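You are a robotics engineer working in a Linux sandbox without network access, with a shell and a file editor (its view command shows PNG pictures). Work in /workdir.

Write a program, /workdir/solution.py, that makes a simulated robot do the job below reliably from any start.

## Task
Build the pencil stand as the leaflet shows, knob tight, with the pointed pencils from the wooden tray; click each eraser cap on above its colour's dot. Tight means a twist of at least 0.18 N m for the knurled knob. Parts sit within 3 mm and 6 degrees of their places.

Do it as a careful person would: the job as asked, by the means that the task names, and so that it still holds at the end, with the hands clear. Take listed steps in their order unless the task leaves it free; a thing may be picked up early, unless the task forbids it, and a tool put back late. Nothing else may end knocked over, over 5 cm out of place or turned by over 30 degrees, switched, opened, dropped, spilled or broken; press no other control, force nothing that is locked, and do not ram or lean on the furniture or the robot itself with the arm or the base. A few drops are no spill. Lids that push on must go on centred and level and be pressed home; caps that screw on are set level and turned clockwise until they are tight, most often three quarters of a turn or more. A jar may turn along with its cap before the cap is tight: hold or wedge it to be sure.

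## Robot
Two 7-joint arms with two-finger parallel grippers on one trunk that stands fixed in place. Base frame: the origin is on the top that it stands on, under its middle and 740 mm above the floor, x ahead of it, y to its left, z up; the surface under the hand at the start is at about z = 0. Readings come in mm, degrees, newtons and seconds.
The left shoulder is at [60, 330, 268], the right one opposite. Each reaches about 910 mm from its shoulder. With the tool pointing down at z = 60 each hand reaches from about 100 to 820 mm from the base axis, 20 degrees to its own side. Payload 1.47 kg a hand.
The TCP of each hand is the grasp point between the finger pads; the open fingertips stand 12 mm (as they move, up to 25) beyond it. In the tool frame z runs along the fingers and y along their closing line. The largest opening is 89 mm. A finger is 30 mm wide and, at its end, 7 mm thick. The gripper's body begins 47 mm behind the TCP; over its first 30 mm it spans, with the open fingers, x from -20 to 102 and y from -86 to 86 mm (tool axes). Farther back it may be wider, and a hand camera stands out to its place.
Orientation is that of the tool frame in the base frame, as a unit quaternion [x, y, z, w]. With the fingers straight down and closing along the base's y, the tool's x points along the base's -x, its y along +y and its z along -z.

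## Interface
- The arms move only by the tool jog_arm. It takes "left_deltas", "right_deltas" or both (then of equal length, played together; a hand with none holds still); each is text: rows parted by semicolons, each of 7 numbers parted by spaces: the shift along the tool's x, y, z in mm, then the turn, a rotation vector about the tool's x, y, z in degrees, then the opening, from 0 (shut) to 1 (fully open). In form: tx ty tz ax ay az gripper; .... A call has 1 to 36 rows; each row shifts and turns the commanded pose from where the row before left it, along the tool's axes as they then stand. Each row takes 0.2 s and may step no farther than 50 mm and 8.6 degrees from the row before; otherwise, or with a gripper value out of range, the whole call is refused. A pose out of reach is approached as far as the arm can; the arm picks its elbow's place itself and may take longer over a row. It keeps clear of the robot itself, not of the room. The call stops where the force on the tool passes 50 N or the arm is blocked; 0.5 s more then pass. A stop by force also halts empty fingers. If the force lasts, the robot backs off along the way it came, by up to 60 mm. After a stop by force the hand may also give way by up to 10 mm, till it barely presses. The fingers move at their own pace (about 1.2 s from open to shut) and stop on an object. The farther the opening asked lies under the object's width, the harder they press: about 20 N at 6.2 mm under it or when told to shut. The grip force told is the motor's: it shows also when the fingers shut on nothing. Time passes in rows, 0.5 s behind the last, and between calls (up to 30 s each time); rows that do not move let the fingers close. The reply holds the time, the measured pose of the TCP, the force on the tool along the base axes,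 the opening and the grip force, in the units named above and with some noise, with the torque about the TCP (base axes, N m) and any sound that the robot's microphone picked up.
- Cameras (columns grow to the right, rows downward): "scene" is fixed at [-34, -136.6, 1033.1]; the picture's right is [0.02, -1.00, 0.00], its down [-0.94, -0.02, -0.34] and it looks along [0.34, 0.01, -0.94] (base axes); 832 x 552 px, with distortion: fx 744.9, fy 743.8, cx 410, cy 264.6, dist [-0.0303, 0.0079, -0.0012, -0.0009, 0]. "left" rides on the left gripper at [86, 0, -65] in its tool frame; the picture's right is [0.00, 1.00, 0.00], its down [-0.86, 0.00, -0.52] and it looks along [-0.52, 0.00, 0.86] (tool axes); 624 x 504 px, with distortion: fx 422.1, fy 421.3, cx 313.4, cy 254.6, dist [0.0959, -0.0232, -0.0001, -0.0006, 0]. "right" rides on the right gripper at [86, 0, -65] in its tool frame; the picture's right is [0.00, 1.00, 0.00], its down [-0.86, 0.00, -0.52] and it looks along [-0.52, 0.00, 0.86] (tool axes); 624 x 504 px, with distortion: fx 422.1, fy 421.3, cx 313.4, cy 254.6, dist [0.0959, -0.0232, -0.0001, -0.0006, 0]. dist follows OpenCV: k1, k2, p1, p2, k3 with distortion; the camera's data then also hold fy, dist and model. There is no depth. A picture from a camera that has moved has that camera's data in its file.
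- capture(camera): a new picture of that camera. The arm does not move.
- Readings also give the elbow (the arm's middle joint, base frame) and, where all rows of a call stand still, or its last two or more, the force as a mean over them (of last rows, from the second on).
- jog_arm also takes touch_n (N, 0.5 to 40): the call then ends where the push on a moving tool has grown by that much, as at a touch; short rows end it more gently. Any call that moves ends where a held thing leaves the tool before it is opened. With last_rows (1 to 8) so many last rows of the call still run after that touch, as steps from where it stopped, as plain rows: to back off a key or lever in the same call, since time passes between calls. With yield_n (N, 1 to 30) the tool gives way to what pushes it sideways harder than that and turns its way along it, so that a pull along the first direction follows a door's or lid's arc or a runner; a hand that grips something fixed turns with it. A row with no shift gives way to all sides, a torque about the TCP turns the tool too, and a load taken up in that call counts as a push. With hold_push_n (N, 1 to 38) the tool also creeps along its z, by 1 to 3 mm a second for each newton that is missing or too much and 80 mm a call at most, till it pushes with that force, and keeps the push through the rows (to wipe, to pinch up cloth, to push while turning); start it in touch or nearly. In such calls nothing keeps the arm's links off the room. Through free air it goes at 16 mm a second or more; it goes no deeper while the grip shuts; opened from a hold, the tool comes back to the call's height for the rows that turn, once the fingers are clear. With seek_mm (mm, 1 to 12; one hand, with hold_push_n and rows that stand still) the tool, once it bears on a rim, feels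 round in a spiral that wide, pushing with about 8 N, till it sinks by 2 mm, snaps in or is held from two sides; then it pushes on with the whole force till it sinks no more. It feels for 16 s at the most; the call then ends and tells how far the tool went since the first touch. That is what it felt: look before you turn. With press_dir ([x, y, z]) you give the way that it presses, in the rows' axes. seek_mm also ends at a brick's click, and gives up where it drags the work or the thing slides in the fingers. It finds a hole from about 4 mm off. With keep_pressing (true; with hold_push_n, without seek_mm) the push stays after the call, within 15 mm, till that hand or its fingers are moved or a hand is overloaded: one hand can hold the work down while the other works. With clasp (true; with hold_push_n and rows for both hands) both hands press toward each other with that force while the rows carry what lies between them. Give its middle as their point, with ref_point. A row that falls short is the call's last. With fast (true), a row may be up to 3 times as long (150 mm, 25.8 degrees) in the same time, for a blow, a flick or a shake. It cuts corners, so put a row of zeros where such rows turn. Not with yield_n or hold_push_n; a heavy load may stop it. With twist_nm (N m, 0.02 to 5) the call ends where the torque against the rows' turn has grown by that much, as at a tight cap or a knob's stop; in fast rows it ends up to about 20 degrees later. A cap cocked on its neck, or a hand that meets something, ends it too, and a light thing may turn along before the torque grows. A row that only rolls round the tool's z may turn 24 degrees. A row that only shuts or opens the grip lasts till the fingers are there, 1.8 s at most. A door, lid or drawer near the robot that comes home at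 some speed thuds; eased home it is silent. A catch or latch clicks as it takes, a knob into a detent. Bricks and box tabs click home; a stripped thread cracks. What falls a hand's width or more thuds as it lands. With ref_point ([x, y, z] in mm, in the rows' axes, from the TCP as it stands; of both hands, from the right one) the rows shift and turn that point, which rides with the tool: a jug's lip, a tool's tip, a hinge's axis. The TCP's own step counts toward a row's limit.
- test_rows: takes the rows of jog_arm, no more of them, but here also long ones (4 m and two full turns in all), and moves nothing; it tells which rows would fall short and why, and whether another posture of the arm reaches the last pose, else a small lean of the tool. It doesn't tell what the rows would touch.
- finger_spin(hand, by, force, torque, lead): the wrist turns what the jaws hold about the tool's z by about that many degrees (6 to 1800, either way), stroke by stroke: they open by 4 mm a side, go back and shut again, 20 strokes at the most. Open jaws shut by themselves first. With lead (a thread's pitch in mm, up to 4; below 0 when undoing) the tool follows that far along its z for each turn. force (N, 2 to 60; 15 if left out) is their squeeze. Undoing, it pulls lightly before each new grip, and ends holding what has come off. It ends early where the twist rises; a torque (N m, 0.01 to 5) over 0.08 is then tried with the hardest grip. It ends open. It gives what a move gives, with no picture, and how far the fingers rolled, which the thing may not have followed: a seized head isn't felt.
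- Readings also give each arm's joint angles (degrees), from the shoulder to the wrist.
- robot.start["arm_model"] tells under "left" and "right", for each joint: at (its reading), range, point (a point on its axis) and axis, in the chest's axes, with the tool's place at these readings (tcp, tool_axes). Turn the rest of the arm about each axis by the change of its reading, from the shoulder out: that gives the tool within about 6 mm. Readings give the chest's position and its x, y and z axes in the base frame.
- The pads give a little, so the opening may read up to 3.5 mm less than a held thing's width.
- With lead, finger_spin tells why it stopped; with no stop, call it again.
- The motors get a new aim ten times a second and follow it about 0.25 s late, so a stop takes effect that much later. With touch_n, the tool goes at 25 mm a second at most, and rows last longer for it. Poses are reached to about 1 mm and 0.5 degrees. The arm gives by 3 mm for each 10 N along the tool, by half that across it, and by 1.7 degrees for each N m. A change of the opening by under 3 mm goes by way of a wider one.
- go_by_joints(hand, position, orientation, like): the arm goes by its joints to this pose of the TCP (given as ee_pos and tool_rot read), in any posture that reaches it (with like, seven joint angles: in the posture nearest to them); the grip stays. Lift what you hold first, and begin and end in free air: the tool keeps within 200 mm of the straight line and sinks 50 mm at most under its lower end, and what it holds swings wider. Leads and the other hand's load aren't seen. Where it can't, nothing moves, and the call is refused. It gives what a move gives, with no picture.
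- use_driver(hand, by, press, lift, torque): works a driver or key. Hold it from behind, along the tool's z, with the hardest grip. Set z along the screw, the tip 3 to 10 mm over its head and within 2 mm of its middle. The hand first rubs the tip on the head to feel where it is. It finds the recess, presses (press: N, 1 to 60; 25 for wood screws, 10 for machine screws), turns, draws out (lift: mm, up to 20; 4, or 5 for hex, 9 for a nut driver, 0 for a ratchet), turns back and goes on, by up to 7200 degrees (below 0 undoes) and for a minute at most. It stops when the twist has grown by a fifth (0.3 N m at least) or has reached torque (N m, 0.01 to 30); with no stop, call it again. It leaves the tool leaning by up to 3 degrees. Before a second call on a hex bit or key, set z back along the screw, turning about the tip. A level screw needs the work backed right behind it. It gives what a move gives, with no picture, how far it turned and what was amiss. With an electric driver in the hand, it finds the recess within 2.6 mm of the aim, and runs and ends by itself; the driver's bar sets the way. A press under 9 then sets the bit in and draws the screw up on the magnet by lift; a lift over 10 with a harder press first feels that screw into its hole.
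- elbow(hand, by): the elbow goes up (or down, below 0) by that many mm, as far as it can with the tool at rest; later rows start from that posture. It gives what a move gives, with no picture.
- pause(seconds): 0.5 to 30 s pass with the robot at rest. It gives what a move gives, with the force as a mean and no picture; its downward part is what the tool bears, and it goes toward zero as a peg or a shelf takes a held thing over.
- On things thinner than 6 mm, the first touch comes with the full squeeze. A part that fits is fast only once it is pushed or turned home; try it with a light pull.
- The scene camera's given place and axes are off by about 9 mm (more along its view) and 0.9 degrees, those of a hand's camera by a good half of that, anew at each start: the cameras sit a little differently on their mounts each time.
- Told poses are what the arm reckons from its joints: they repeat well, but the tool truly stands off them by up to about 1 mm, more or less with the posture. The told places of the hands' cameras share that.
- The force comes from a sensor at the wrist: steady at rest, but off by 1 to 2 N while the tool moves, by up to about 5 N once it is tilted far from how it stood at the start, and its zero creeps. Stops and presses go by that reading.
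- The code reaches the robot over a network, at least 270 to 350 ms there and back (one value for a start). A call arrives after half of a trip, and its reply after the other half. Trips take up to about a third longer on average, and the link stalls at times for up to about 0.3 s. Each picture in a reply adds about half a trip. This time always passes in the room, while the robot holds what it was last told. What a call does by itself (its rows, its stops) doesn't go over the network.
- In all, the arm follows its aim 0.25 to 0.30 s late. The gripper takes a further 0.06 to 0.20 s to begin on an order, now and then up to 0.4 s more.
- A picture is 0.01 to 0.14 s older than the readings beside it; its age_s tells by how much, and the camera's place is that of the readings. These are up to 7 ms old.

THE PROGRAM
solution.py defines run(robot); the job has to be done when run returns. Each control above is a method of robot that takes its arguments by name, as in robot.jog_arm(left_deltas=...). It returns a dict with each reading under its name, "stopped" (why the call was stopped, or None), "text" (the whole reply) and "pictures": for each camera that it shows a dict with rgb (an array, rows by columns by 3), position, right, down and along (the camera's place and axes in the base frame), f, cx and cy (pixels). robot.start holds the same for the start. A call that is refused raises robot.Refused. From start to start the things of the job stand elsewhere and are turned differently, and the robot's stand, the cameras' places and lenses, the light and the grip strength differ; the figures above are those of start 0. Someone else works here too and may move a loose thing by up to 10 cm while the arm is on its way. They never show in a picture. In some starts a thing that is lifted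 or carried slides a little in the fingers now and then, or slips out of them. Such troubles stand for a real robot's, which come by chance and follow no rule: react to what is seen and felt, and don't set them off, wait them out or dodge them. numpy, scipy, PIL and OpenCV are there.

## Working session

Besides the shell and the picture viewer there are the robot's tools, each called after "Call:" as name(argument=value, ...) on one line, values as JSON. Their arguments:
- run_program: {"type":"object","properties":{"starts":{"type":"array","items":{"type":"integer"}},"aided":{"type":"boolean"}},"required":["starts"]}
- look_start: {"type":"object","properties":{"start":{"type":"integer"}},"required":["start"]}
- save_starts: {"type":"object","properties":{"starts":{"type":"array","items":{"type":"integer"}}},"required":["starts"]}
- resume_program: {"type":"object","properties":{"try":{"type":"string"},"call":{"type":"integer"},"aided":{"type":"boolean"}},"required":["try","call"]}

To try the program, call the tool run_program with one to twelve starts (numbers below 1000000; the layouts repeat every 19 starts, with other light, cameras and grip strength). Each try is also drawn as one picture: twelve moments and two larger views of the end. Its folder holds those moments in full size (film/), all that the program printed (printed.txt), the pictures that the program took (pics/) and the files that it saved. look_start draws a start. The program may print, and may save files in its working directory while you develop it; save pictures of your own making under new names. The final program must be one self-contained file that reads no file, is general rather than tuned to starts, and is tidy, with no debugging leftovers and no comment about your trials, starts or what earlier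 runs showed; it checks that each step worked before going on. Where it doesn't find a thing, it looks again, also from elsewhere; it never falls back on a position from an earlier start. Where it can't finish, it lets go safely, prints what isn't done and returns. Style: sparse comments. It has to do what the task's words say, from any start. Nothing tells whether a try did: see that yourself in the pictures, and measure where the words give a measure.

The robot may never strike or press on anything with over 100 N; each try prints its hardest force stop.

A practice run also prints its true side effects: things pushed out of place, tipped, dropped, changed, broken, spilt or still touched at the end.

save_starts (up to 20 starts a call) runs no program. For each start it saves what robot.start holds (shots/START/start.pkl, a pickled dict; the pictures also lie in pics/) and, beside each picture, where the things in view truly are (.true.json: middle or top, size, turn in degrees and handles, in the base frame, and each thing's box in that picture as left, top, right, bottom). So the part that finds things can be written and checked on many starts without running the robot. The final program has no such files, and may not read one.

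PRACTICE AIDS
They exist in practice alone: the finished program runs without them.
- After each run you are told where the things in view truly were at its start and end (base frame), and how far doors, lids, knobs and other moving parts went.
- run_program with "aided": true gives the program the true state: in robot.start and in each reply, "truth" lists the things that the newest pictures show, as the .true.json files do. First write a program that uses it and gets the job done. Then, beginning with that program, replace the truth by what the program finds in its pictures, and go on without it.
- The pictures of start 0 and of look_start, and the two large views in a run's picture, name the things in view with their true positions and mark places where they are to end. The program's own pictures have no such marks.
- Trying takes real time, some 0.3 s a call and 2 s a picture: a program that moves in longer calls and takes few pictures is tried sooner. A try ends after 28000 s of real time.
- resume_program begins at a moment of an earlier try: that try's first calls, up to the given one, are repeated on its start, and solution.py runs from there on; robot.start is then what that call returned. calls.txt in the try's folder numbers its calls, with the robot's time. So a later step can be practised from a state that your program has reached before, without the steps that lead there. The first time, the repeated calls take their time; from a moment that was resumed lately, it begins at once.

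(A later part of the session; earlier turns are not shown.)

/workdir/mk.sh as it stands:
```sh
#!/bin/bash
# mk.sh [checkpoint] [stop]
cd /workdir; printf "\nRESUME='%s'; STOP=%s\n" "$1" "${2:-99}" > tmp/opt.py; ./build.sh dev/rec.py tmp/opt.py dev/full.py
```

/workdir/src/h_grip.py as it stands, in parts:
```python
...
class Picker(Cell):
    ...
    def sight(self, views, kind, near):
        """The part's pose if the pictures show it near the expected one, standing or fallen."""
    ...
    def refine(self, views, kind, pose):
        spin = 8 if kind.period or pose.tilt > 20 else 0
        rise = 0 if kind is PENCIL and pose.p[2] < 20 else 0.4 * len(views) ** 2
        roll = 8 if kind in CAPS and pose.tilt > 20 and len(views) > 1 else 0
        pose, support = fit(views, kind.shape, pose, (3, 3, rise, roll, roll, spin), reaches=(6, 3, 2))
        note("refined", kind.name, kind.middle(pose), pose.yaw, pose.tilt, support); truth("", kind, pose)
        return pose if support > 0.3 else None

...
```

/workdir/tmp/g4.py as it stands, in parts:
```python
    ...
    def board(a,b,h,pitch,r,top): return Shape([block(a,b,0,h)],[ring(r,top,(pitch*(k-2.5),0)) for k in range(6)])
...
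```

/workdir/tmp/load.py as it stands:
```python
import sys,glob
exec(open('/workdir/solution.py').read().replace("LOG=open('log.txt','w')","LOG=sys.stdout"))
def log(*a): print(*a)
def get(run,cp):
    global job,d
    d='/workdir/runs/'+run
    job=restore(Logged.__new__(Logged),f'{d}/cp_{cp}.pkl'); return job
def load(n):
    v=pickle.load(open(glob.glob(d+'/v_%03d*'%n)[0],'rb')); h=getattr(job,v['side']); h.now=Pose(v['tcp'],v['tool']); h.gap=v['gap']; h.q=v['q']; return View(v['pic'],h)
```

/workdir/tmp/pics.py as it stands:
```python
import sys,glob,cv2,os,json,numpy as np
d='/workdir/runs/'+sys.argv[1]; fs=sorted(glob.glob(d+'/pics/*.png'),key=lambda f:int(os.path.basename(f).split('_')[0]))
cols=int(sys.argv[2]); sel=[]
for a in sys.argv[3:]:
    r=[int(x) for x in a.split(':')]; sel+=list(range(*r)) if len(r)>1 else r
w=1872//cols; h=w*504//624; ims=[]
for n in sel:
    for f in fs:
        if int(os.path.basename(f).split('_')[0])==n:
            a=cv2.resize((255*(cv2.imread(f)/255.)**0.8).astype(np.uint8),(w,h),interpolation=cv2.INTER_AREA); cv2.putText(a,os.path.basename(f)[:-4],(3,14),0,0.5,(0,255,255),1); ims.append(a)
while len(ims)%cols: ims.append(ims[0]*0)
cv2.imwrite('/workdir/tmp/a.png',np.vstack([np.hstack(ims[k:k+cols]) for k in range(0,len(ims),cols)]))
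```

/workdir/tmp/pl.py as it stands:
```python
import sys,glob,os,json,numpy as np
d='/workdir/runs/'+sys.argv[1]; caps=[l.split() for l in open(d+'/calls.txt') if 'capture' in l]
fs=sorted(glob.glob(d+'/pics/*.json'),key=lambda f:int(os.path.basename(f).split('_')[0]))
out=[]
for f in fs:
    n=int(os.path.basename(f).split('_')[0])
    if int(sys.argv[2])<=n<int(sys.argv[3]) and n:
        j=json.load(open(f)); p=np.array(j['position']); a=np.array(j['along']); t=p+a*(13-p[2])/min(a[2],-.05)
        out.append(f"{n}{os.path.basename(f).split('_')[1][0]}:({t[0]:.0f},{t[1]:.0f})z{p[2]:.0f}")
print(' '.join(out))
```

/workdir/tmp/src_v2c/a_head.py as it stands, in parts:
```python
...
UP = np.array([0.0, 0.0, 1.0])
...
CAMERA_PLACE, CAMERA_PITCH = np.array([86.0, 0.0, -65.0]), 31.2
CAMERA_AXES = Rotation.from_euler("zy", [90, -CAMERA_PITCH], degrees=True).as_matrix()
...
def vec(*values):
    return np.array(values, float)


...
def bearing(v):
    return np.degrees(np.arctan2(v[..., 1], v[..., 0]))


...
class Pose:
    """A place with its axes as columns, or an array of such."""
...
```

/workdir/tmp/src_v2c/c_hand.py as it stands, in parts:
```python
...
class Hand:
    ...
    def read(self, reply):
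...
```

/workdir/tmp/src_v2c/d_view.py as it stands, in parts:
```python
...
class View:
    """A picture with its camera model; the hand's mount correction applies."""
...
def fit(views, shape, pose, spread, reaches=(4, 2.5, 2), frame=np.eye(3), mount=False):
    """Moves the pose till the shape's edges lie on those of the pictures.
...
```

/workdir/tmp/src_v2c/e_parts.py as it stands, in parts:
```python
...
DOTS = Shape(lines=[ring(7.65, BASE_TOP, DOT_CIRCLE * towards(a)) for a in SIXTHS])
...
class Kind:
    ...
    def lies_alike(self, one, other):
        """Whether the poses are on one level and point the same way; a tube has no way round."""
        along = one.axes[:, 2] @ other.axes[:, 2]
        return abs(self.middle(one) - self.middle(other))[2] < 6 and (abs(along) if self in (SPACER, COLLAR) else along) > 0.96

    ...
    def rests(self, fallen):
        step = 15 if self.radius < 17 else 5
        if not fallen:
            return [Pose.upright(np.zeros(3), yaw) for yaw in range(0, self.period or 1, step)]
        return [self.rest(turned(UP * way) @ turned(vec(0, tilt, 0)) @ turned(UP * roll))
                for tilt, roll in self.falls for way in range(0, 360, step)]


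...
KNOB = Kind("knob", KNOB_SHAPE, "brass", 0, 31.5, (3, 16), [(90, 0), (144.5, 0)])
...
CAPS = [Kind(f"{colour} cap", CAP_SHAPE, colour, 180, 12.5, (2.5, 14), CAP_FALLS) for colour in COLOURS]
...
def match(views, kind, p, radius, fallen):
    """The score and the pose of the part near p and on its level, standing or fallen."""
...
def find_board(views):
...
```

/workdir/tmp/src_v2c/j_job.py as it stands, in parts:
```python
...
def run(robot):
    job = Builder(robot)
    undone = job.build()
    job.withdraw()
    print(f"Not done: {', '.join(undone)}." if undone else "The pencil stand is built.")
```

View /workdir/tmp/a.png

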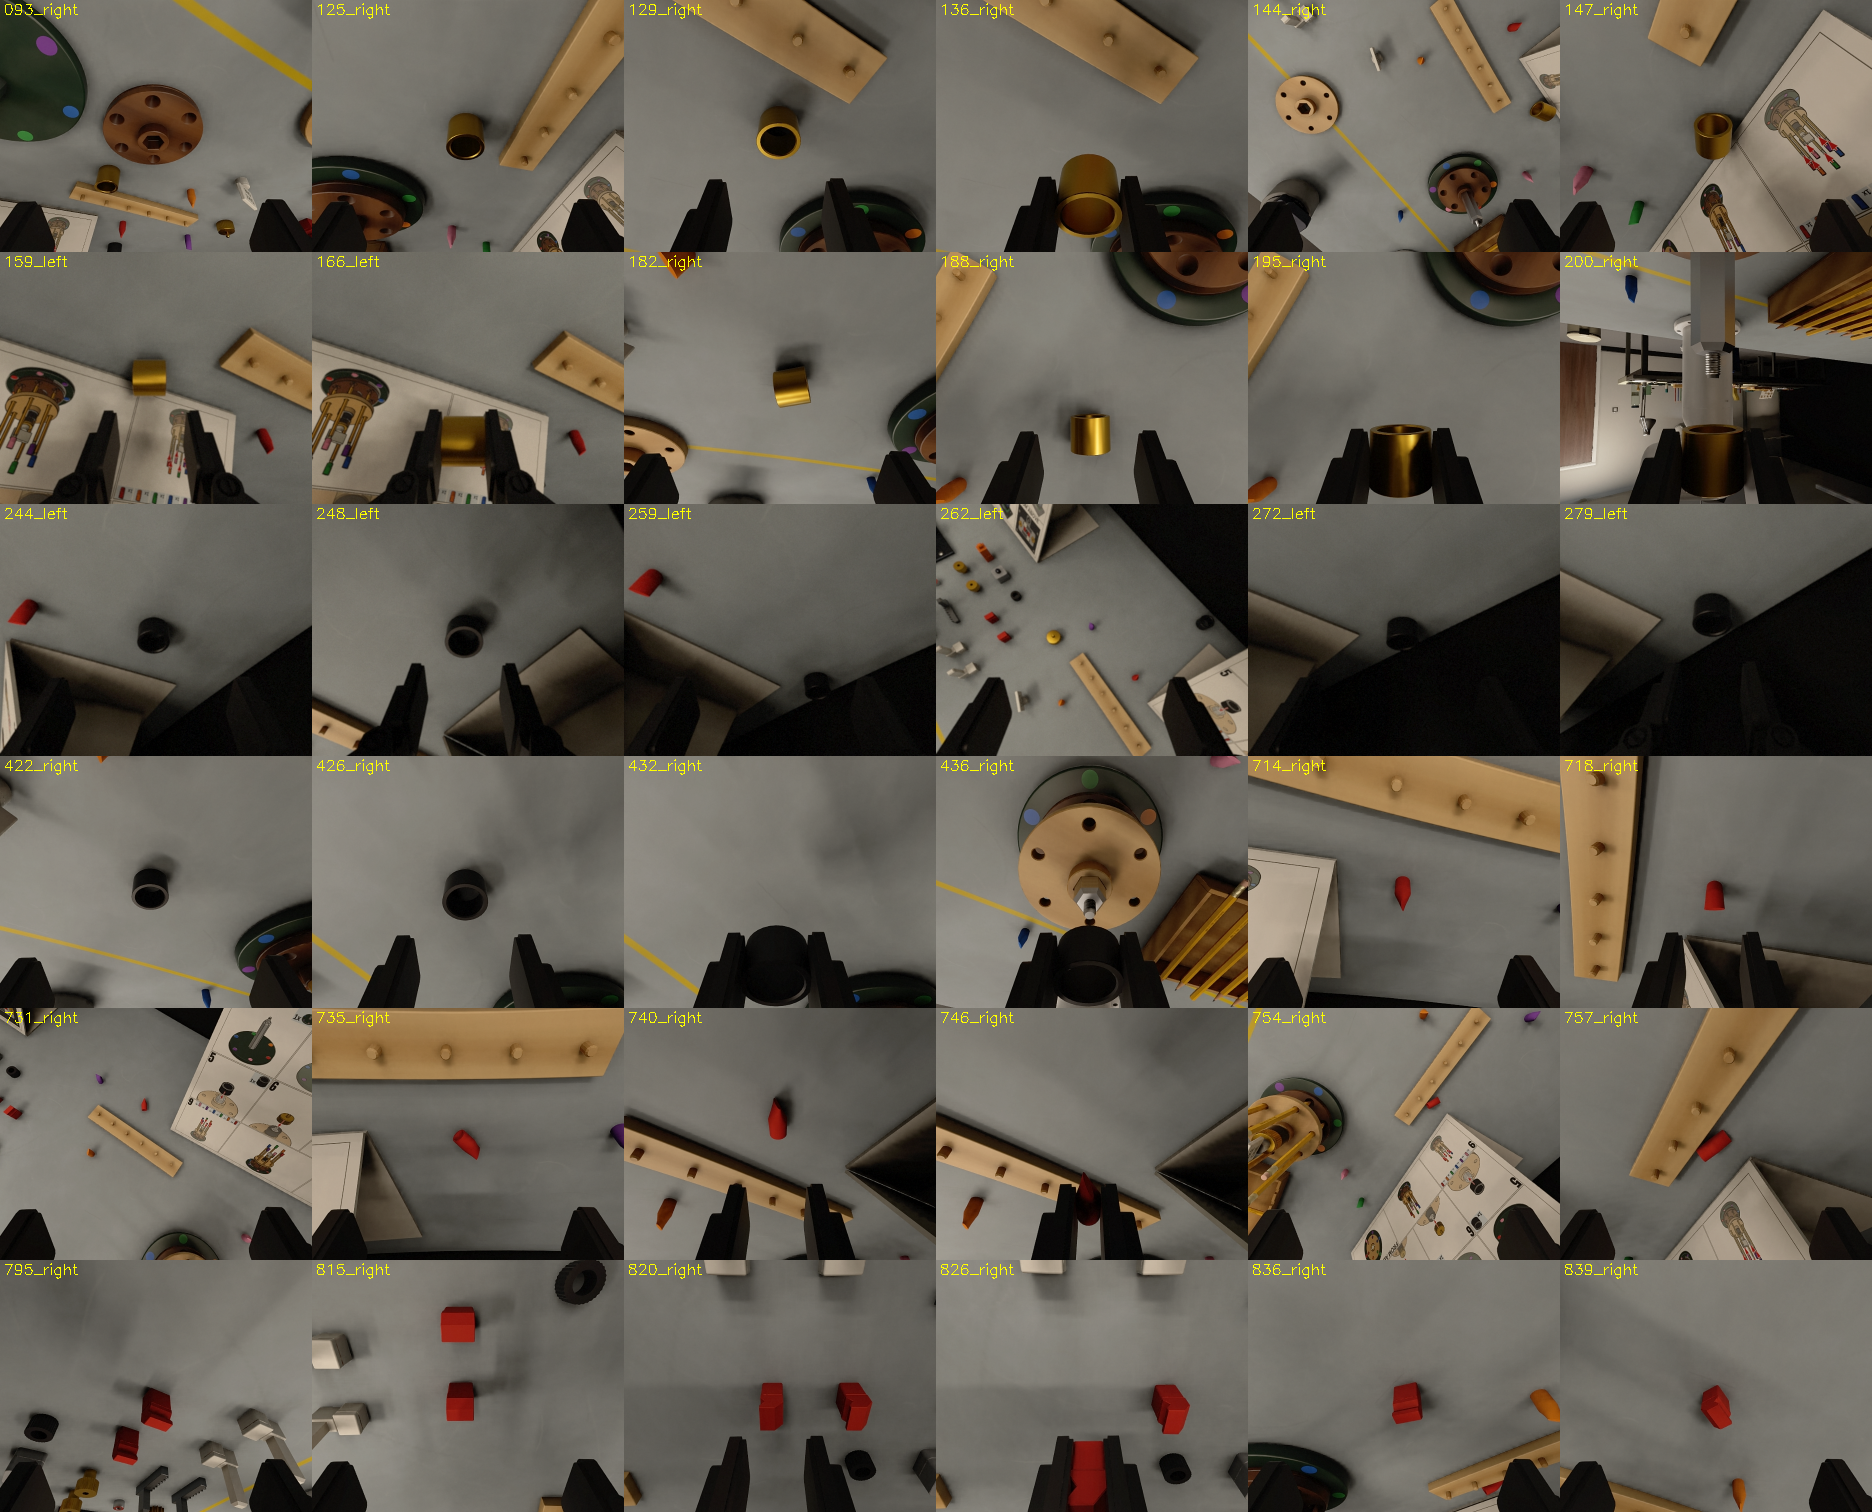

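```bash
cd /workdir && python3 tmp/pl.py 057_start19054 1000 1900 | tr ' ' '\n' | awk -F'z' '$2<340' | tr '\n' ' ' | cut -c1-1700; echo; echo; python3 tmp/pl.py 057_start19064 200 900 | tr ' ' '\n' | awk -F'z' '$2<340' | tr '\n' ' '; grep -n finger_spin runs/057_start19064/calls.txt
```

```text
1076l:(375,315)z138 1081l:(372,325)z162 1245l:(367,314)z138 1249l:(369,321)z210 1254l:(367,309)z148 1417r:(503,-30)z139 1421r:(499,-34)z329 1426r:(541,-45)z110 1432r:(541,-45)z110 1442r:(329,2)z138 1445r:(320,1)z164 1451r:(330,8)z138 1455r:(319,15)z164 1606r:(340,16)z138 1609r:(337,20)z164 1650l:(680,335)z112 1816l:(401,82)z144 1820l:(402,77)z148 1826l:(401,76)z148 1830l:(256,-215)z325 1837l:(251,-217)z331 1839l:(251,-217)z331 1846r:(515,-301)z145 1850r:(516,-300)z149 1856r:(516,-300)z148 1860r:(258,-172)z324 1868r:(253,-171)z333 1870r:(253,-171)z332 1884l:(161,-178)z145 1888l:(166,-170)z148 1894l:(165,-169)z148 1899l:(273,-66)z324 


200l:(169,-558)z198 209l:(181,-536)z186 217r:(409,-490)z156 222r:(407,-488)z160 228r:(406,-489)z161 232r:(263,-310)z253 240r:(270,-308)z242 249l:(287,3)z202 253l:(283,3)z160 260l:(283,3)z160 264l:(304,-238)z253 283l:(308,-247)z235 291r:(202,-350)z117 295r:(178,-330)z120 301r:(178,-330)z121 305r:(184,-257)z213 313r:(196,-261)z202 317r:(398,53)z155 321r:(400,55)z149 328r:(400,56)z148 333r:(269,-297)z274 336r:(321,-419)z272 339r:(440,-326)z272 353r:(427,-28)z155 358r:(403,10)z115 365r:(402,9)z115 380l:(322,7)z156 384l:(307,-1)z137 394l:(318,10)z154 403r:(309,2)z136 417l:(317,11)z156 422l:(316,9)z154 430l:(315,10)z156 438r:(283,-60)z96 445r:(287,-59)z96 457l:(322,8)z155 463l:(318,7)z154 549l:(380,310)z198 553l:(381,311)z234 556l:(379,313)z320 559l:(374,313)z320 562l:(378,314)z320 571l:(378,310)z234 574l:(382,315)z320 578l:(385,312)z320 581l:(382,314)z320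 593l:(465,20)z169 596l:(464,31)z196 746l:(321,8)z155 751l:(317,7)z154 758l:(321,11)z156 768r:(284,-60)z97 774r:(286,-60)z96 786l:(321,7)z155 791l:(321,6)z155 797l:(320,5)z154 807l:(343,7)z155 812l:(333,8)z138 818l:(333,8)z137 827l:(320,4)z155 831l:(310,13)z138 837l:(310,13)z138 845l:(321,4)z155 850l:(307,12)z138 856l:(308,13)z138 864l:(320,5)z156 868l:(305,9)z137 874l:(306,9)z137 883l:(321,4)z155 887l:(319,19)z137 
```

```bash
cd /workdir && python3 tmp/pics.py 057_start19064 6 328 333 336 339 353 358 365 380 384 394 403 417 422 430 438 445 457 463 549 556 746 768 774 807 812 818 831 837 883 887; sed -n 300,316p runs/057_start19064/calls.txt | tr '\n' ';'
```

```text
300 568.7 s capture;301 572.1 s go_by_joints;302 573.4 s pause;303 573.7 s capture;304 578.1 s go_by_joints;305 579.6 s pause;306 579.9 s capture;307 584.2 s go_by_joints;308 585.5 s pause;309 585.8 s capture;310 595.4 s jog_arm;311 597.9 s go_by_joints;312 600.5 s go_by_joints;313 601.8 s pause;314 602.0 s capture;315 604.7 s jog_arm;316 606.8 s jog_arm;
```

View /workdir/tmp/a.png

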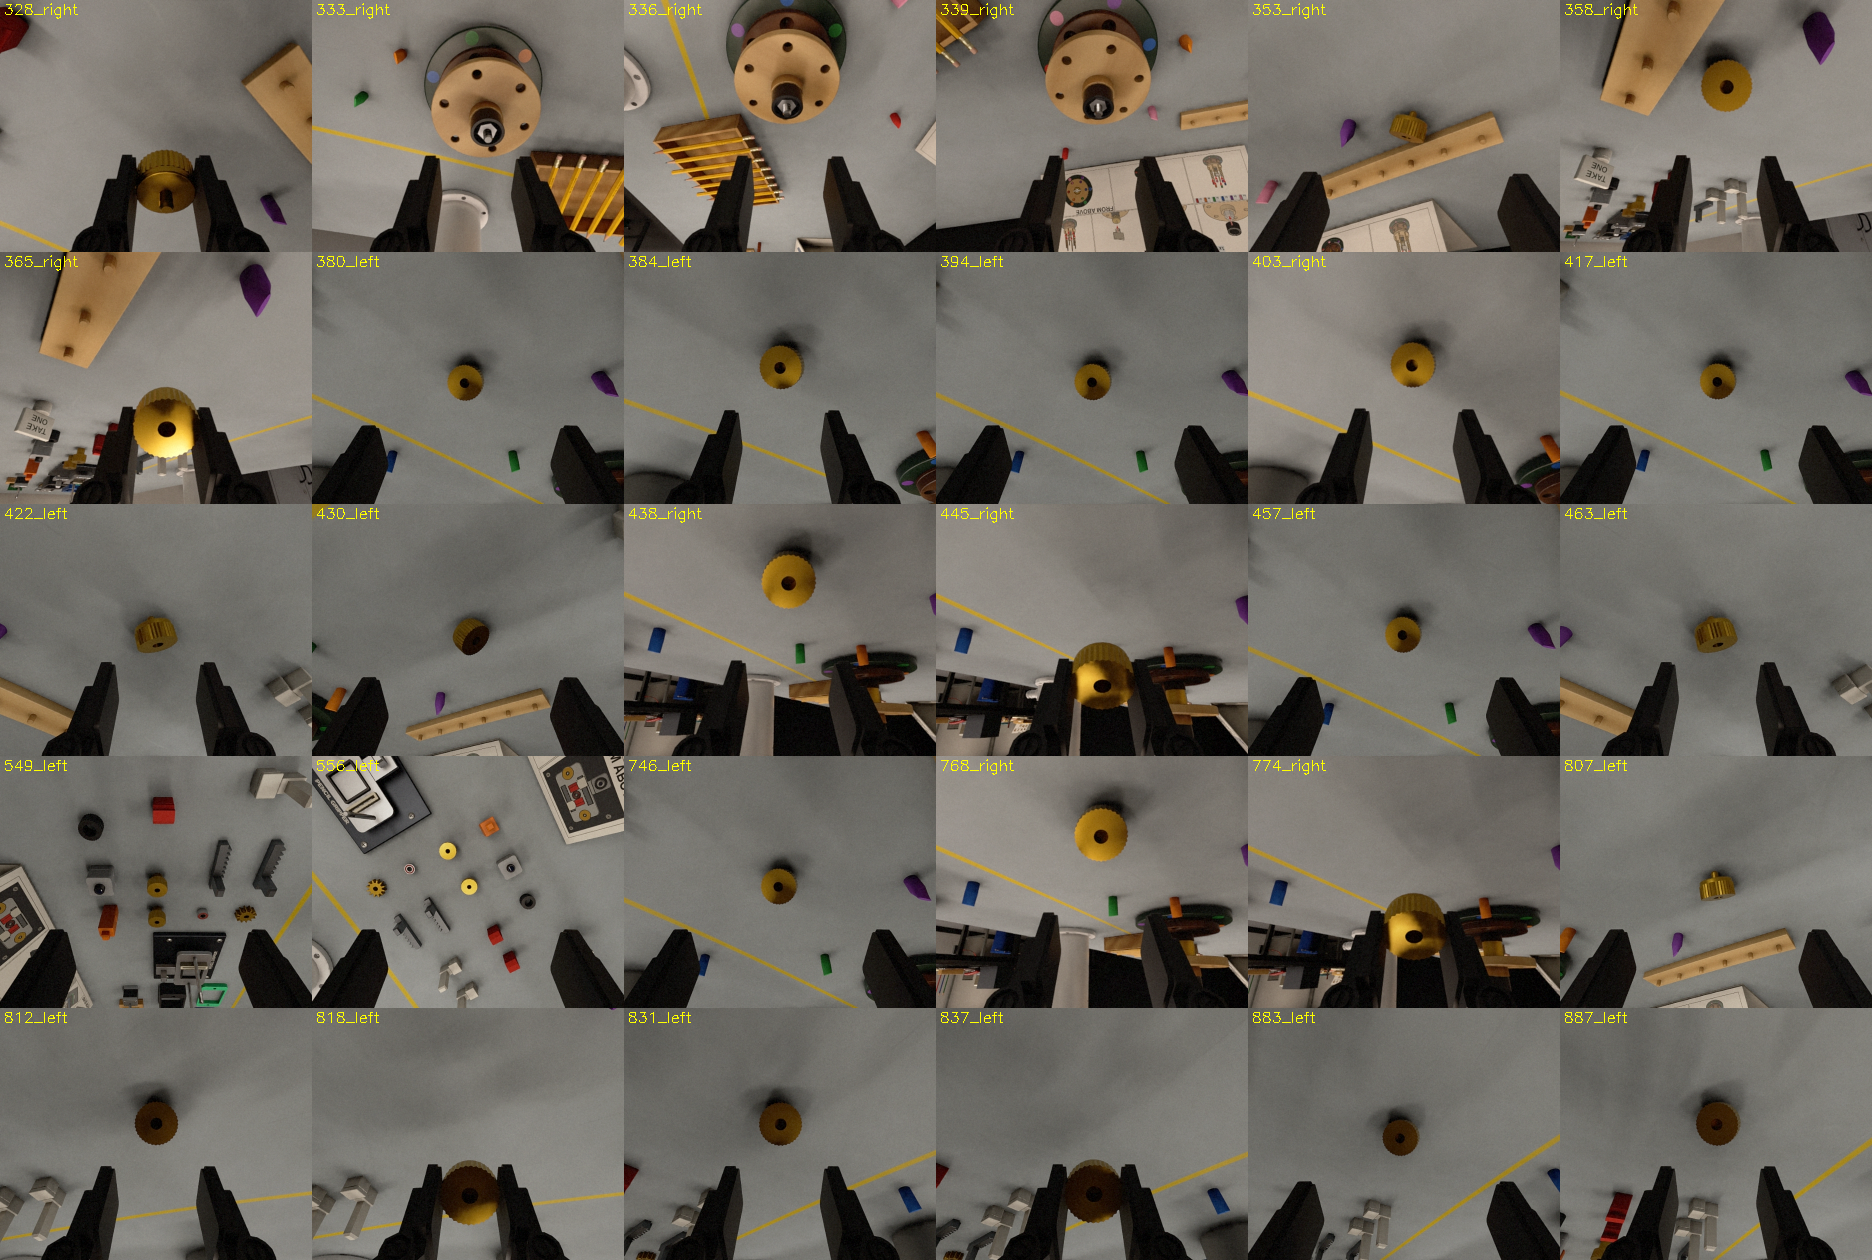

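```bash
cd /workdir && for d in runs/05*_start* runs/04*_start*; do n=${d##*start}; if [ $((n%19)) = 16 ] && [ -f $d/cp_14.pkl ]; then echo $d; fi; done; cat dev/full.py; cat runs/057_start19054/pics/757_right.json | tr -d ' \n'; echo; grep -n "def restore" -A22 dev/rec.py
```

```text
runs/050_start19035

_attempt=Builder.attempt
def attempt(job,step,*a):
    def logged(*a):
        try: step(*a)
        except Exception: traceback.print_exc(file=LOG); raise
    return _attempt(job,logged,*a)
Builder.attempt=attempt
def run(robot):
    robot=Logged(robot); t0=time.time(); undone=[]
    try:
        job=restore(robot,RESUME) if RESUME else Builder(robot)
        for h in job.hands if RESUME else ():
            if np.linalg.norm(h.now.p-robot.start[h.side+'_ee_pos'])>5: h.read(robot.start); h.aim=h.now; h.opening=h.gap; h.parked=False
        for n,(name,step,*args) in enumerate(job.steps()):
            if n<getattr(job,'done',0): continue
            log('STEP',n,name,'real %.0f cpu %.0f'%(time.time()-t0,time.process_time()))
            if not any(job.attempt(step,*args) for _ in range(2)):
                undone.append(name)
                if step!=job.click_cap: break
            job.done=n+1; checkpoint(job,str(n+1))
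            if n+1==STOP: break
        job.withdraw()
        log('FINISHED real %.0f cpu %.0f'%(time.time()-t0,time.process_time()),'UNDONE %s'%undone if undone else ''); print('undone',undone)
    except Exception:
        traceback.print_exc(file=LOG); print("FAILED", traceback.format_exc().splitlines()[-1])
{"position":[444.2,81.8,138.6],"right":[0.8663,0.4994,0.0012],"down":[0.3709,-0.645,0.6681],"along":[0.3344,-0.5785,-0.7441],"f":422.1,"cx":313.4,"cy":254.6,"fy":421.3,"dist":[0.0959,-0.0232,-0.0001,-0.0006,0],"model":"radial","age_s":0.056}
59:def restore(robot,path):
60-    class U(pickle.Unpickler):
61-        def persistent_load(s,i):
62-            return robot if i[0]=='robot' else globals()[i[1]] if i[0]=='class' else [k for k in PARTS+[PENCIL] if k.name==i[1]][0]
63-    job=U(open(path,'rb')).load()
64-    for h in job.hands: h.__dict__.setdefault('trail',[])
65-    if not hasattr(job,'traces'): job.traces={k:p.p for k,p in job.places.items()}; job.spots=grid(np.arange(0, 771, 35), np.arange(-805, 850, 35), 13).T; job.seen=np.zeros(len(job.spots)); job.room.put_box('wall', Pose((job.base.p[0] + 668, 0, 0)), vec(200, 2000, 2000))
66-    CALLS[0]=getattr(job,'calls',280); return job
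67-def truth(tag,kind,pose,hand=None):
68-    word={'knob':'knob','sign':'sign','pencil':'pointed'}.get(kind.name,'cap' if kind in CAPS else kind.name)
69-    c=[t for t in LAST.get('truth') or [] if word in t['name']]
70-    if c:
71-        m=kind.middle(pose); t=min(c,key=lambda t:np.linalg.norm(t['centre']-m)); d=t['centre']-m
72-        log('   TRUE',tag,kind.name,t['centre'],'yaw',t['yaw'],'tilt',t['tilt'],'err',np.round(d,1),*(['tool',np.round(d@hand.now.axes,1),'SLIP' if np.linalg.norm(d)>2 else ''] if hand else []))
```

```bash
cd /workdir && ./mk.sh "" 99 && cat >> tmp/load.py <<'E'
import json,os
def pic(run,n,gap=88.8):
    f=glob.glob('/workdir/runs/%s/pics/%03d_*.json'%(run,n))[0]; j=json.load(open(f)); j['rgb']=cv2.imread(f[:-4]+'png')[...,::-1].copy()
    h=getattr(job,f.split('_')[-1][:-5]); ax=np.array([j['right'],j['down'],j['along']]).T@CAMERA_AXES.T
    h.now=Pose(j['position']-ax@CAMERA_PLACE,ax); h.gap=gap; return View(j,h)
def recal(run,ns):
    vs=[pic(run,n) for n in ns]; h=vs[0].hand; h.mount=np.zeros(7); b=job.base
    for r in ((25,15,8),(6,4,2.5,2)): b,s=fit(vs,DOTS,b,(10,10,0,0,0,3),reaches=r,mount=True)
    print('recal',h.side,np.round(h.mount,1),np.round(b.p,1),s)
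E
cat > tmp/q.py <<'E'
exec(open('/workdir/tmp/load.py').read())
job=get('050_start19035',14); R='057_start19054'
recal(R,(35,40,45,49,52)); recal(R,(63,67,72,75,79))
kind=CAPS[0]; print(job.board.p,job.board.yaw,job.room.boxes['leaflet'][0].p)
print(find_board([pic(R,754)]).p)
for ns,p in (((757,),(501,-16,13)),((757,760),(501,-16,13)),((773,),(501,-16,13)),((773,776),(501,-16,13)),((1417,),(503,-30,13)),((1417,1421),(503,-30,13)),((795,),(385,255,13)),((798,),(385,262,13)),((811,),(381,256,13)),((815,),(381,262,13)),((815,820),(381,262,13)),((836,),(315,11,13)),((839,),(315,11,13))):
    vs=[pic(R,n,27.5 if n==820 else 88.8) for n in ns]
    pose=job.sight(vs,kind,Pose(vec(*p)-13*UP))
    if pose: job.refine(vs,kind,pose)
E
OMP_NUM_THREADS=1 python3 tmp/q.py; python3 tmp/pics.py 057_start19054 4 757 760 1417 1426 1432 1442 1445 1451
```

```text
recal right [ 1.1 -7.1 14.1 -0.2  0.6  0.2  0.2] [ 320.8 -194.5    0. ] 0.85
recal left [  2.2  -1.9 -14.9   0.2   0.5  -0.1   0.3] [ 319.9 -194.2    0. ] 0.8571428571428571
[475.07  25.49   0.  ] 90.07015819457528 [ 707.51 -220.19   89.31]
[475.44  25.77   0.  ]
  # sight red cap 1 0.74 (array([499.28, -33.28,  10.42]), 109.0)
  # refined red cap [505.33 -22.71   6.12] 152.72 109.0 0.86
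  # sight red cap 2 0.69 (array([499.28, -33.28,  10.42]), 109.0)
  # refined red cap [505.27 -22.8    6.08] 155.5 110.94 0.8
  # sight red cap 1 0.73 (array([499.3 , -33.27,  10.42]), 109.0)
  # refined red cap [505.15 -22.58   6.16] 152.17 109.0 0.84
  # sight red cap 2 0.71 (array([498.56, -33.27,  10.4 ]), 109.0)
  # refined red cap [505.16 -22.79   5.91] 156.34 110.43 0.87
  # sight red cap 1 0.64 (array([499.32, -33.69,  10.42]), 109.0)
  # refined red cap [505.24 -23.26   6.12] 150.44 109.0 0.63
  # sight red cap 2 0.59 (array([499.32, -33.69,  10.42]), 109.0)
  # refined red cap [505.42 -23.18   6.41] 153.46 111.81 0.45
  # sight red cap 1 0.33 (array([372.56, 261.26,   0.  ]), 0.0)
  # sight red cap 1 0.37 (array([383.77, 264.76,   0.  ]), 0.0)
  # sight red cap 1 0.35 (array([372.46, 261.49,   0.  ]), 0.0)
  # sight red cap 1 0.44 (array([365.72, 269.88,   6.3 ]), 89.99999999999999)
  # refined red cap [379.55 269.37   5.76] 90.76 90.0 0.63
  # sight red cap 2 0.27 (array([365.9 , 269.71,   6.3 ]), 89.99999999999999)
  # sight red cap 1 0.24 (array([318.15,   8.7 ,   0.  ]), 0.0)
  # sight red cap 1 0.29 (array([325.84,  16.23,   0.  ]), 0.0)
```

View /workdir/tmp/a.png

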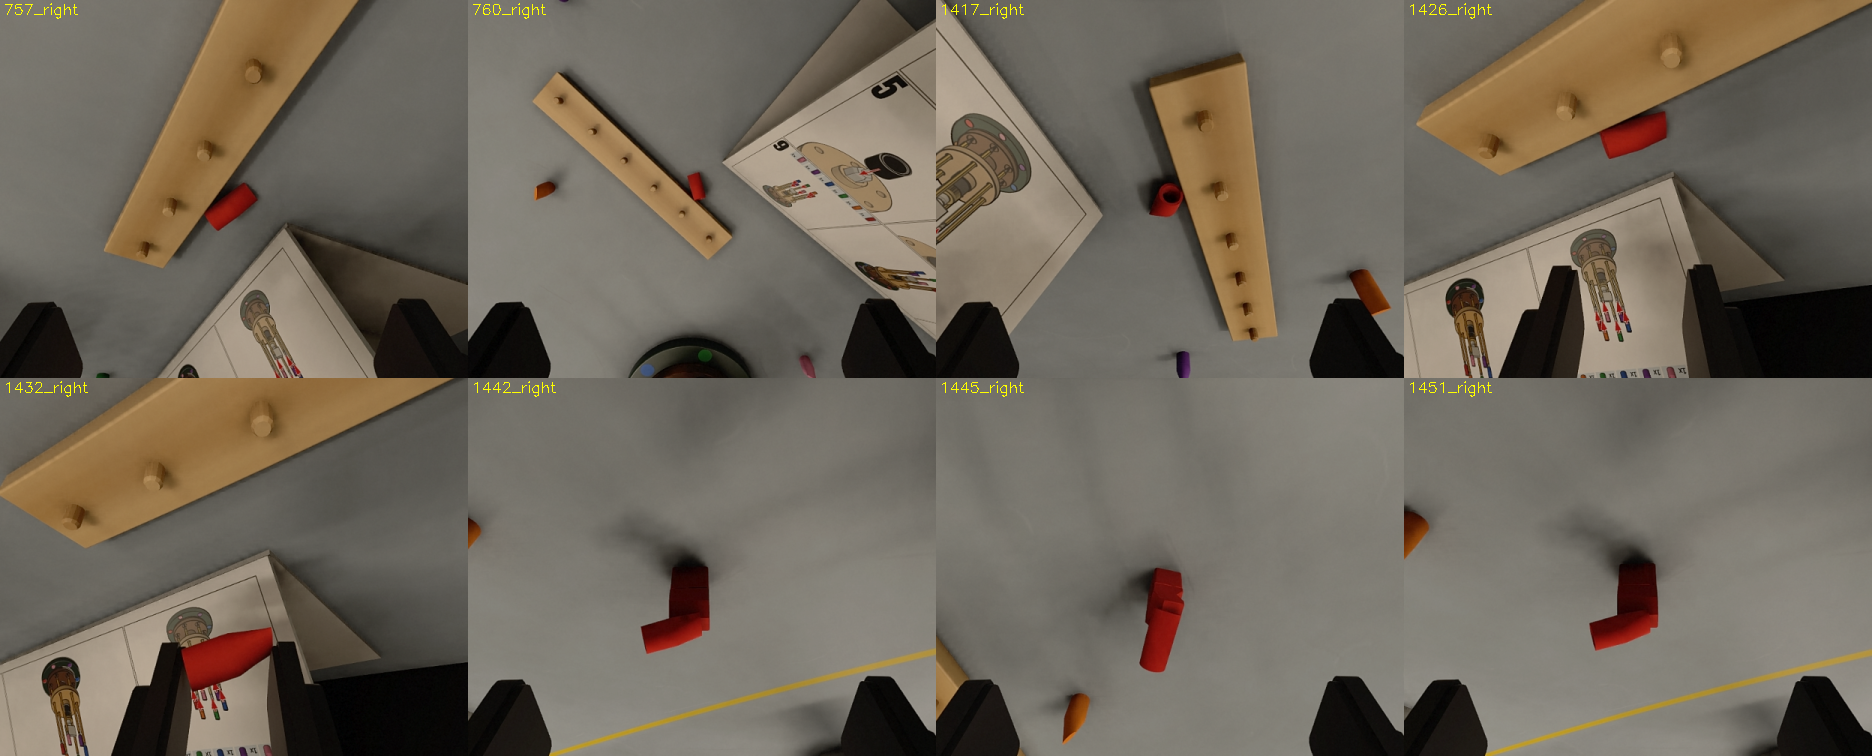

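```bash
cd /workdir && python3 - <<'E'
import glob,re,collections,numpy as np
S=collections.defaultdict(list)
for f in glob.glob('/workdir/runs/05[456]*/log.txt'):
    L=open(f).read().splitlines()
    for i,l in enumerate(L):
        m=re.match(r'\s*# sight (.*) ([12]) ([\d.]+) ',l)
        if m and m[2]=='2':
            ok=any('# in hand' in x for x in L[i:i+14])
            S[('cap' if 'cap' in m[1] else m[1],ok)].append(float(m[3]))
for k,v in sorted(S.items()): print(k,len(v),np.sort(v)[:6],np.median(v))
E
cat > tmp/q.py <<'E'
exec(open('/workdir/tmp/load.py').read())
job=get('056_start19045',5); R='057_start19064'
import subprocess; print(subprocess.run('python3 tmp/pl.py 057_start19064 20 110',shell=True,capture_output=True,text=True).stdout)
E
OMP_NUM_THREADS=1 python3 tmp/q.py
```

```text
('brass spacer', False) 1 [0.78] 0.78
('brass spacer', True) 24 [0.75 0.78 0.79 0.79 0.79 0.8 ] 0.83
('cap', False) 17 [0.69 0.74 0.75 0.76 0.77 0.81] 0.83
('cap', True) 153 [0.56 0.57 0.59 0.61 0.62 0.64] 0.88
('knob', True) 24 [0.7  0.73 0.74 0.74 0.75 0.75] 0.775
('sign', True) 26 [0.74 0.75 0.78 0.78 0.79 0.81] 0.855
('top collar', True) 24 [0.62 0.74 0.76 0.76 0.76 0.77] 0.84
22r:(294,-9)z423 27r:(480,-463)z444 31r:(501,-9)z452 36r:(320,-298)z212 41r:(321,-298)z260 46r:(325,-297)z164 50r:(322,-296)z284 54r:(318,-295)z196 66l:(321,-294)z216 70l:(318,-295)z264 75l:(318,-296)z169 78l:(318,-296)z289 82l:(320,-295)z200 91r:(205,-553)z393 96r:(124,-194)z202 101r:(92,-286)z105
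```

```bash
cd /workdir && cat > tmp/q.py <<'E'
exec(open('/workdir/tmp/load.py').read())
job=get('056_start19045',5); R='057_start19064'
recal(R,(36,41,46,50,54)); recal(R,(66,70,75,78,82))
kind=KNOB
up=Pose((322,7,0))*KNOB.rests(True)[-1]
for a,b in ((380,384),(394,403),(417,422),(430,438),(457,463),(746,751),(758,768),(807,812),(827,831),(883,887),(553,556),(571,574)):
    print(a,b); v1,v2=pic(R,a),pic(R,b,46)
    near=up if not 550<a<600 else Pose((380,311,0))
    s=job.sight([v1],kind,near)
    if s:
        s=job.refine([v1],kind,s) or s
        t=job.sight([v1,v2],kind,s)
        if t: print('    alike',kind.lies_alike(t,s),np.round(bearing(s.axes[:,2])),np.round(bearing(t.axes[:,2])))
        job.refine([v1,v2],kind,s)
E
OMP_NUM_THREADS=1 python3 tmp/q.py | sed 's/array//; s/  */ /g' | cut -c1-100
```

```text
recal right [-4.6 -0.9 1.6 -0.7 -0.2 -0.3 1.3] [ 321.2 -294.1 0. ] 0.8819875776397516
recal left [-1.1 1.1 -4.8 0.2 0.3 0.2 -1. ] [ 319.5 -294.5 0. ] 0.8625
380 384
 # sight knob 1 0.74 (([322.78, 10.78, 22.09]), 144.50000000000003)
 # refined knob [315.98 7.11 11.23] 36.22 144.5 0.89
 # sight knob 2 0.7 (([322.43, 11.95, 22.09]), 144.50000000000003)
 alike True -144.0 -135.0
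 # refined knob [315.61 6.71 10.53] 37.94 144.5 0.66
394 403
 # sight knob 1 0.74 (([321.52, 13.04, 22.09]), 144.50000000000003)
 # refined knob [316.05 8.25 11.69] 41.1 144.5 0.93
 # sight knob 2 0.62 (([322.89, 13.52, 22.09]), 144.50000000000003)
 alike True -139.0 -135.0
 # refined knob [319.11 9.18 12.43] 49.53 144.5 0.25
417 422
 # sight knob 1 0.74 (([321.86, 12.73, 22.09]), 144.50000000000003)
 # refined knob [315.55 8.97 11.42] 37.84 144.5 0.92
 # sight knob 2 0.69 (([321.21, 14.23, 22.09]), 144.5)
 alike True -142.0 -120.0
 # refined knob [315.73 9.02 11.57] 39.33 144.5 0.27
430 438
 # sight knob 1 0.71 (([320.72, 14.74, 22.09]), 144.5)
 # refined knob [317.99 7.83 11.71] 61.44 144.5 0.95
 # sight knob 2 0.57 (([322.2 , 14.03, 22.09]), 144.5)
 alike True -119.0 -120.0
 # refined knob [318.97 7.2 10.73] 63.34 144.5 0.76
457 463
 # sight knob 1 0.73 (([322.58, 12.3 , 22.09]), 144.50000000000003)
 # refined knob [317.5 6.99 11.58] 39.96 144.5 0.96
 # sight knob 2 0.67 (([323.19, 12.28, 22.09]), 144.5)
 alike True -140.0 -120.0
 # refined knob [317.63 7.07 11.71] 40.32 144.5 0.3
746 751
 # sight knob 1 0.74 (([322.58, 12.3 , 22.09]), 144.50000000000003)
 # refined knob [317.34 6.88 11.64] 40.24 144.5 0.97
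 # sight knob 2 0.67 (([323. , 12.14, 22.09]), 144.5)
 alike True -140.0 -120.0
 # refined knob [317.36 6.84 11.61] 40.17 144.5 0.22
758 768
 # sight knob 1 0.76 (([323.24, 12.68, 22.09]), 144.5)
 # refined knob [319.67 5.9 11.76] 60.34 144.5 0.97
 # sight knob 2 0.64 (([324.09, 12.3 , 22.09]), 144.5)
 alike True -120.0 -120.0
 # refined knob [320.45 5.24 11.05] 62.29 144.5 0.75
807 812
 # sight knob 1 0.26 (([343.06, 13.07, 22.09]), 144.50000000000003)
827 831
 # sight knob 1 0.72 (([324.5 , -0.77, 22.09]), 144.50000000000003)
 # refined knob [319.6 4.41 12.5 ] -44.13 144.5 0.99
 # sight knob 2 0.71 (([324.48, -0.16, 22.09]), 144.50000000000003)
 alike True 136.0 135.0
 # refined knob [319.85 4.05 13.04] -43.55 144.5 0.99
883 887
 # sight knob 1 0.68 (([326.69, 1.77, 22.09]), 144.50000000000003)
 # refined knob [323.5 7.95 11.75] -65.1 144.5 0.89
 # sight knob 2 0.64 (([326.61, 1.94, 22.09]), 144.50000000000003)
 alike True 115.0 120.0
 # refined knob [323.31 8.56 11.15] -65.7 144.5 0.74
553 556
 # sight knob 1 0.42 (([378.61, 310.87, 0. ]), 0.0)
 # refined knob [377.77 310.85 12.39] 0.0 0.0 0.37
 # sight knob 2 0.51 (([378.97, 310.77, 0. ]), 0.0)
 alike True 0.0 0.0
 # refined knob [376.93 311.2 10.62] 0.0 0.0 0.37
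571 574
 # sight knob 1 0.45 (([379.89, 309.62, 0. ]), 0.0)
 # refined knob [379.92 309.33 12.52] 0.0 0.0 0.38
 # sight knob 2 0.54 (([379.83, 310.5 , 0. ]), 0.0)
 alike True 0.0 0.0
 # refined knob [381.09 309.41 10.79] 0.0 0.0 0.38
```

```bash
cd /workdir && python3 - <<'E'
import glob,re,collections,numpy as np
S=collections.defaultdict(list)
for f in glob.glob('/workdir/runs/05[0-6]*/log.txt')+glob.glob('/workdir/runs/04[8-9]*/log.txt'):
    L=open(f).read().splitlines(); last=None
    for i,l in enumerate(L):
        m=re.match(r'\s*# refined (.*?) \[.* ([\d.e-]+) ([\d.]+)$',l)
        if m: last=m
        if '# gripped' in l and last:
            S[('cap' if 'cap' in last[1] else last[1],float(last[2])>20)].append(float(last[3])); last=None
for k,v in sorted(S.items()): print(k,len(v),np.sort(v)[:8],np.median(v))
E
```

```text
('brass spacer', False) 39 [0.61 0.64 0.68 0.73 0.73 0.74 0.75 0.76] 0.85
('cap', False) 235 [0.34 0.36 0.48 0.52 0.53 0.58 0.59 0.59] 1.0
('cap', True) 9 [0.38 0.46 0.5  0.67 0.71 0.74 0.74 0.81] 0.71
('guide disc', False) 43 [0.42 0.44 0.66 0.71 0.74 0.75 0.77 0.77] 0.88
('knob', False) 39 [0.44 0.6  0.64 0.64 0.64 0.64 0.65 0.66] 0.7
('pencil', True) 230 [0.4  0.41 0.41 0.41 0.41 0.41 0.42 0.43] 0.58
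('sign', False) 40 [0.62 0.63 0.68 0.68 0.69 0.69 0.71 0.72] 0.805
('socket disc', False) 44 [0.51 0.58 0.65 0.66 0.67 0.68 0.68 0.7 ] 0.76
('top collar', False) 39 [0.4  0.49 0.59 0.61 0.61 0.63 0.64 0.67] 0.76
```

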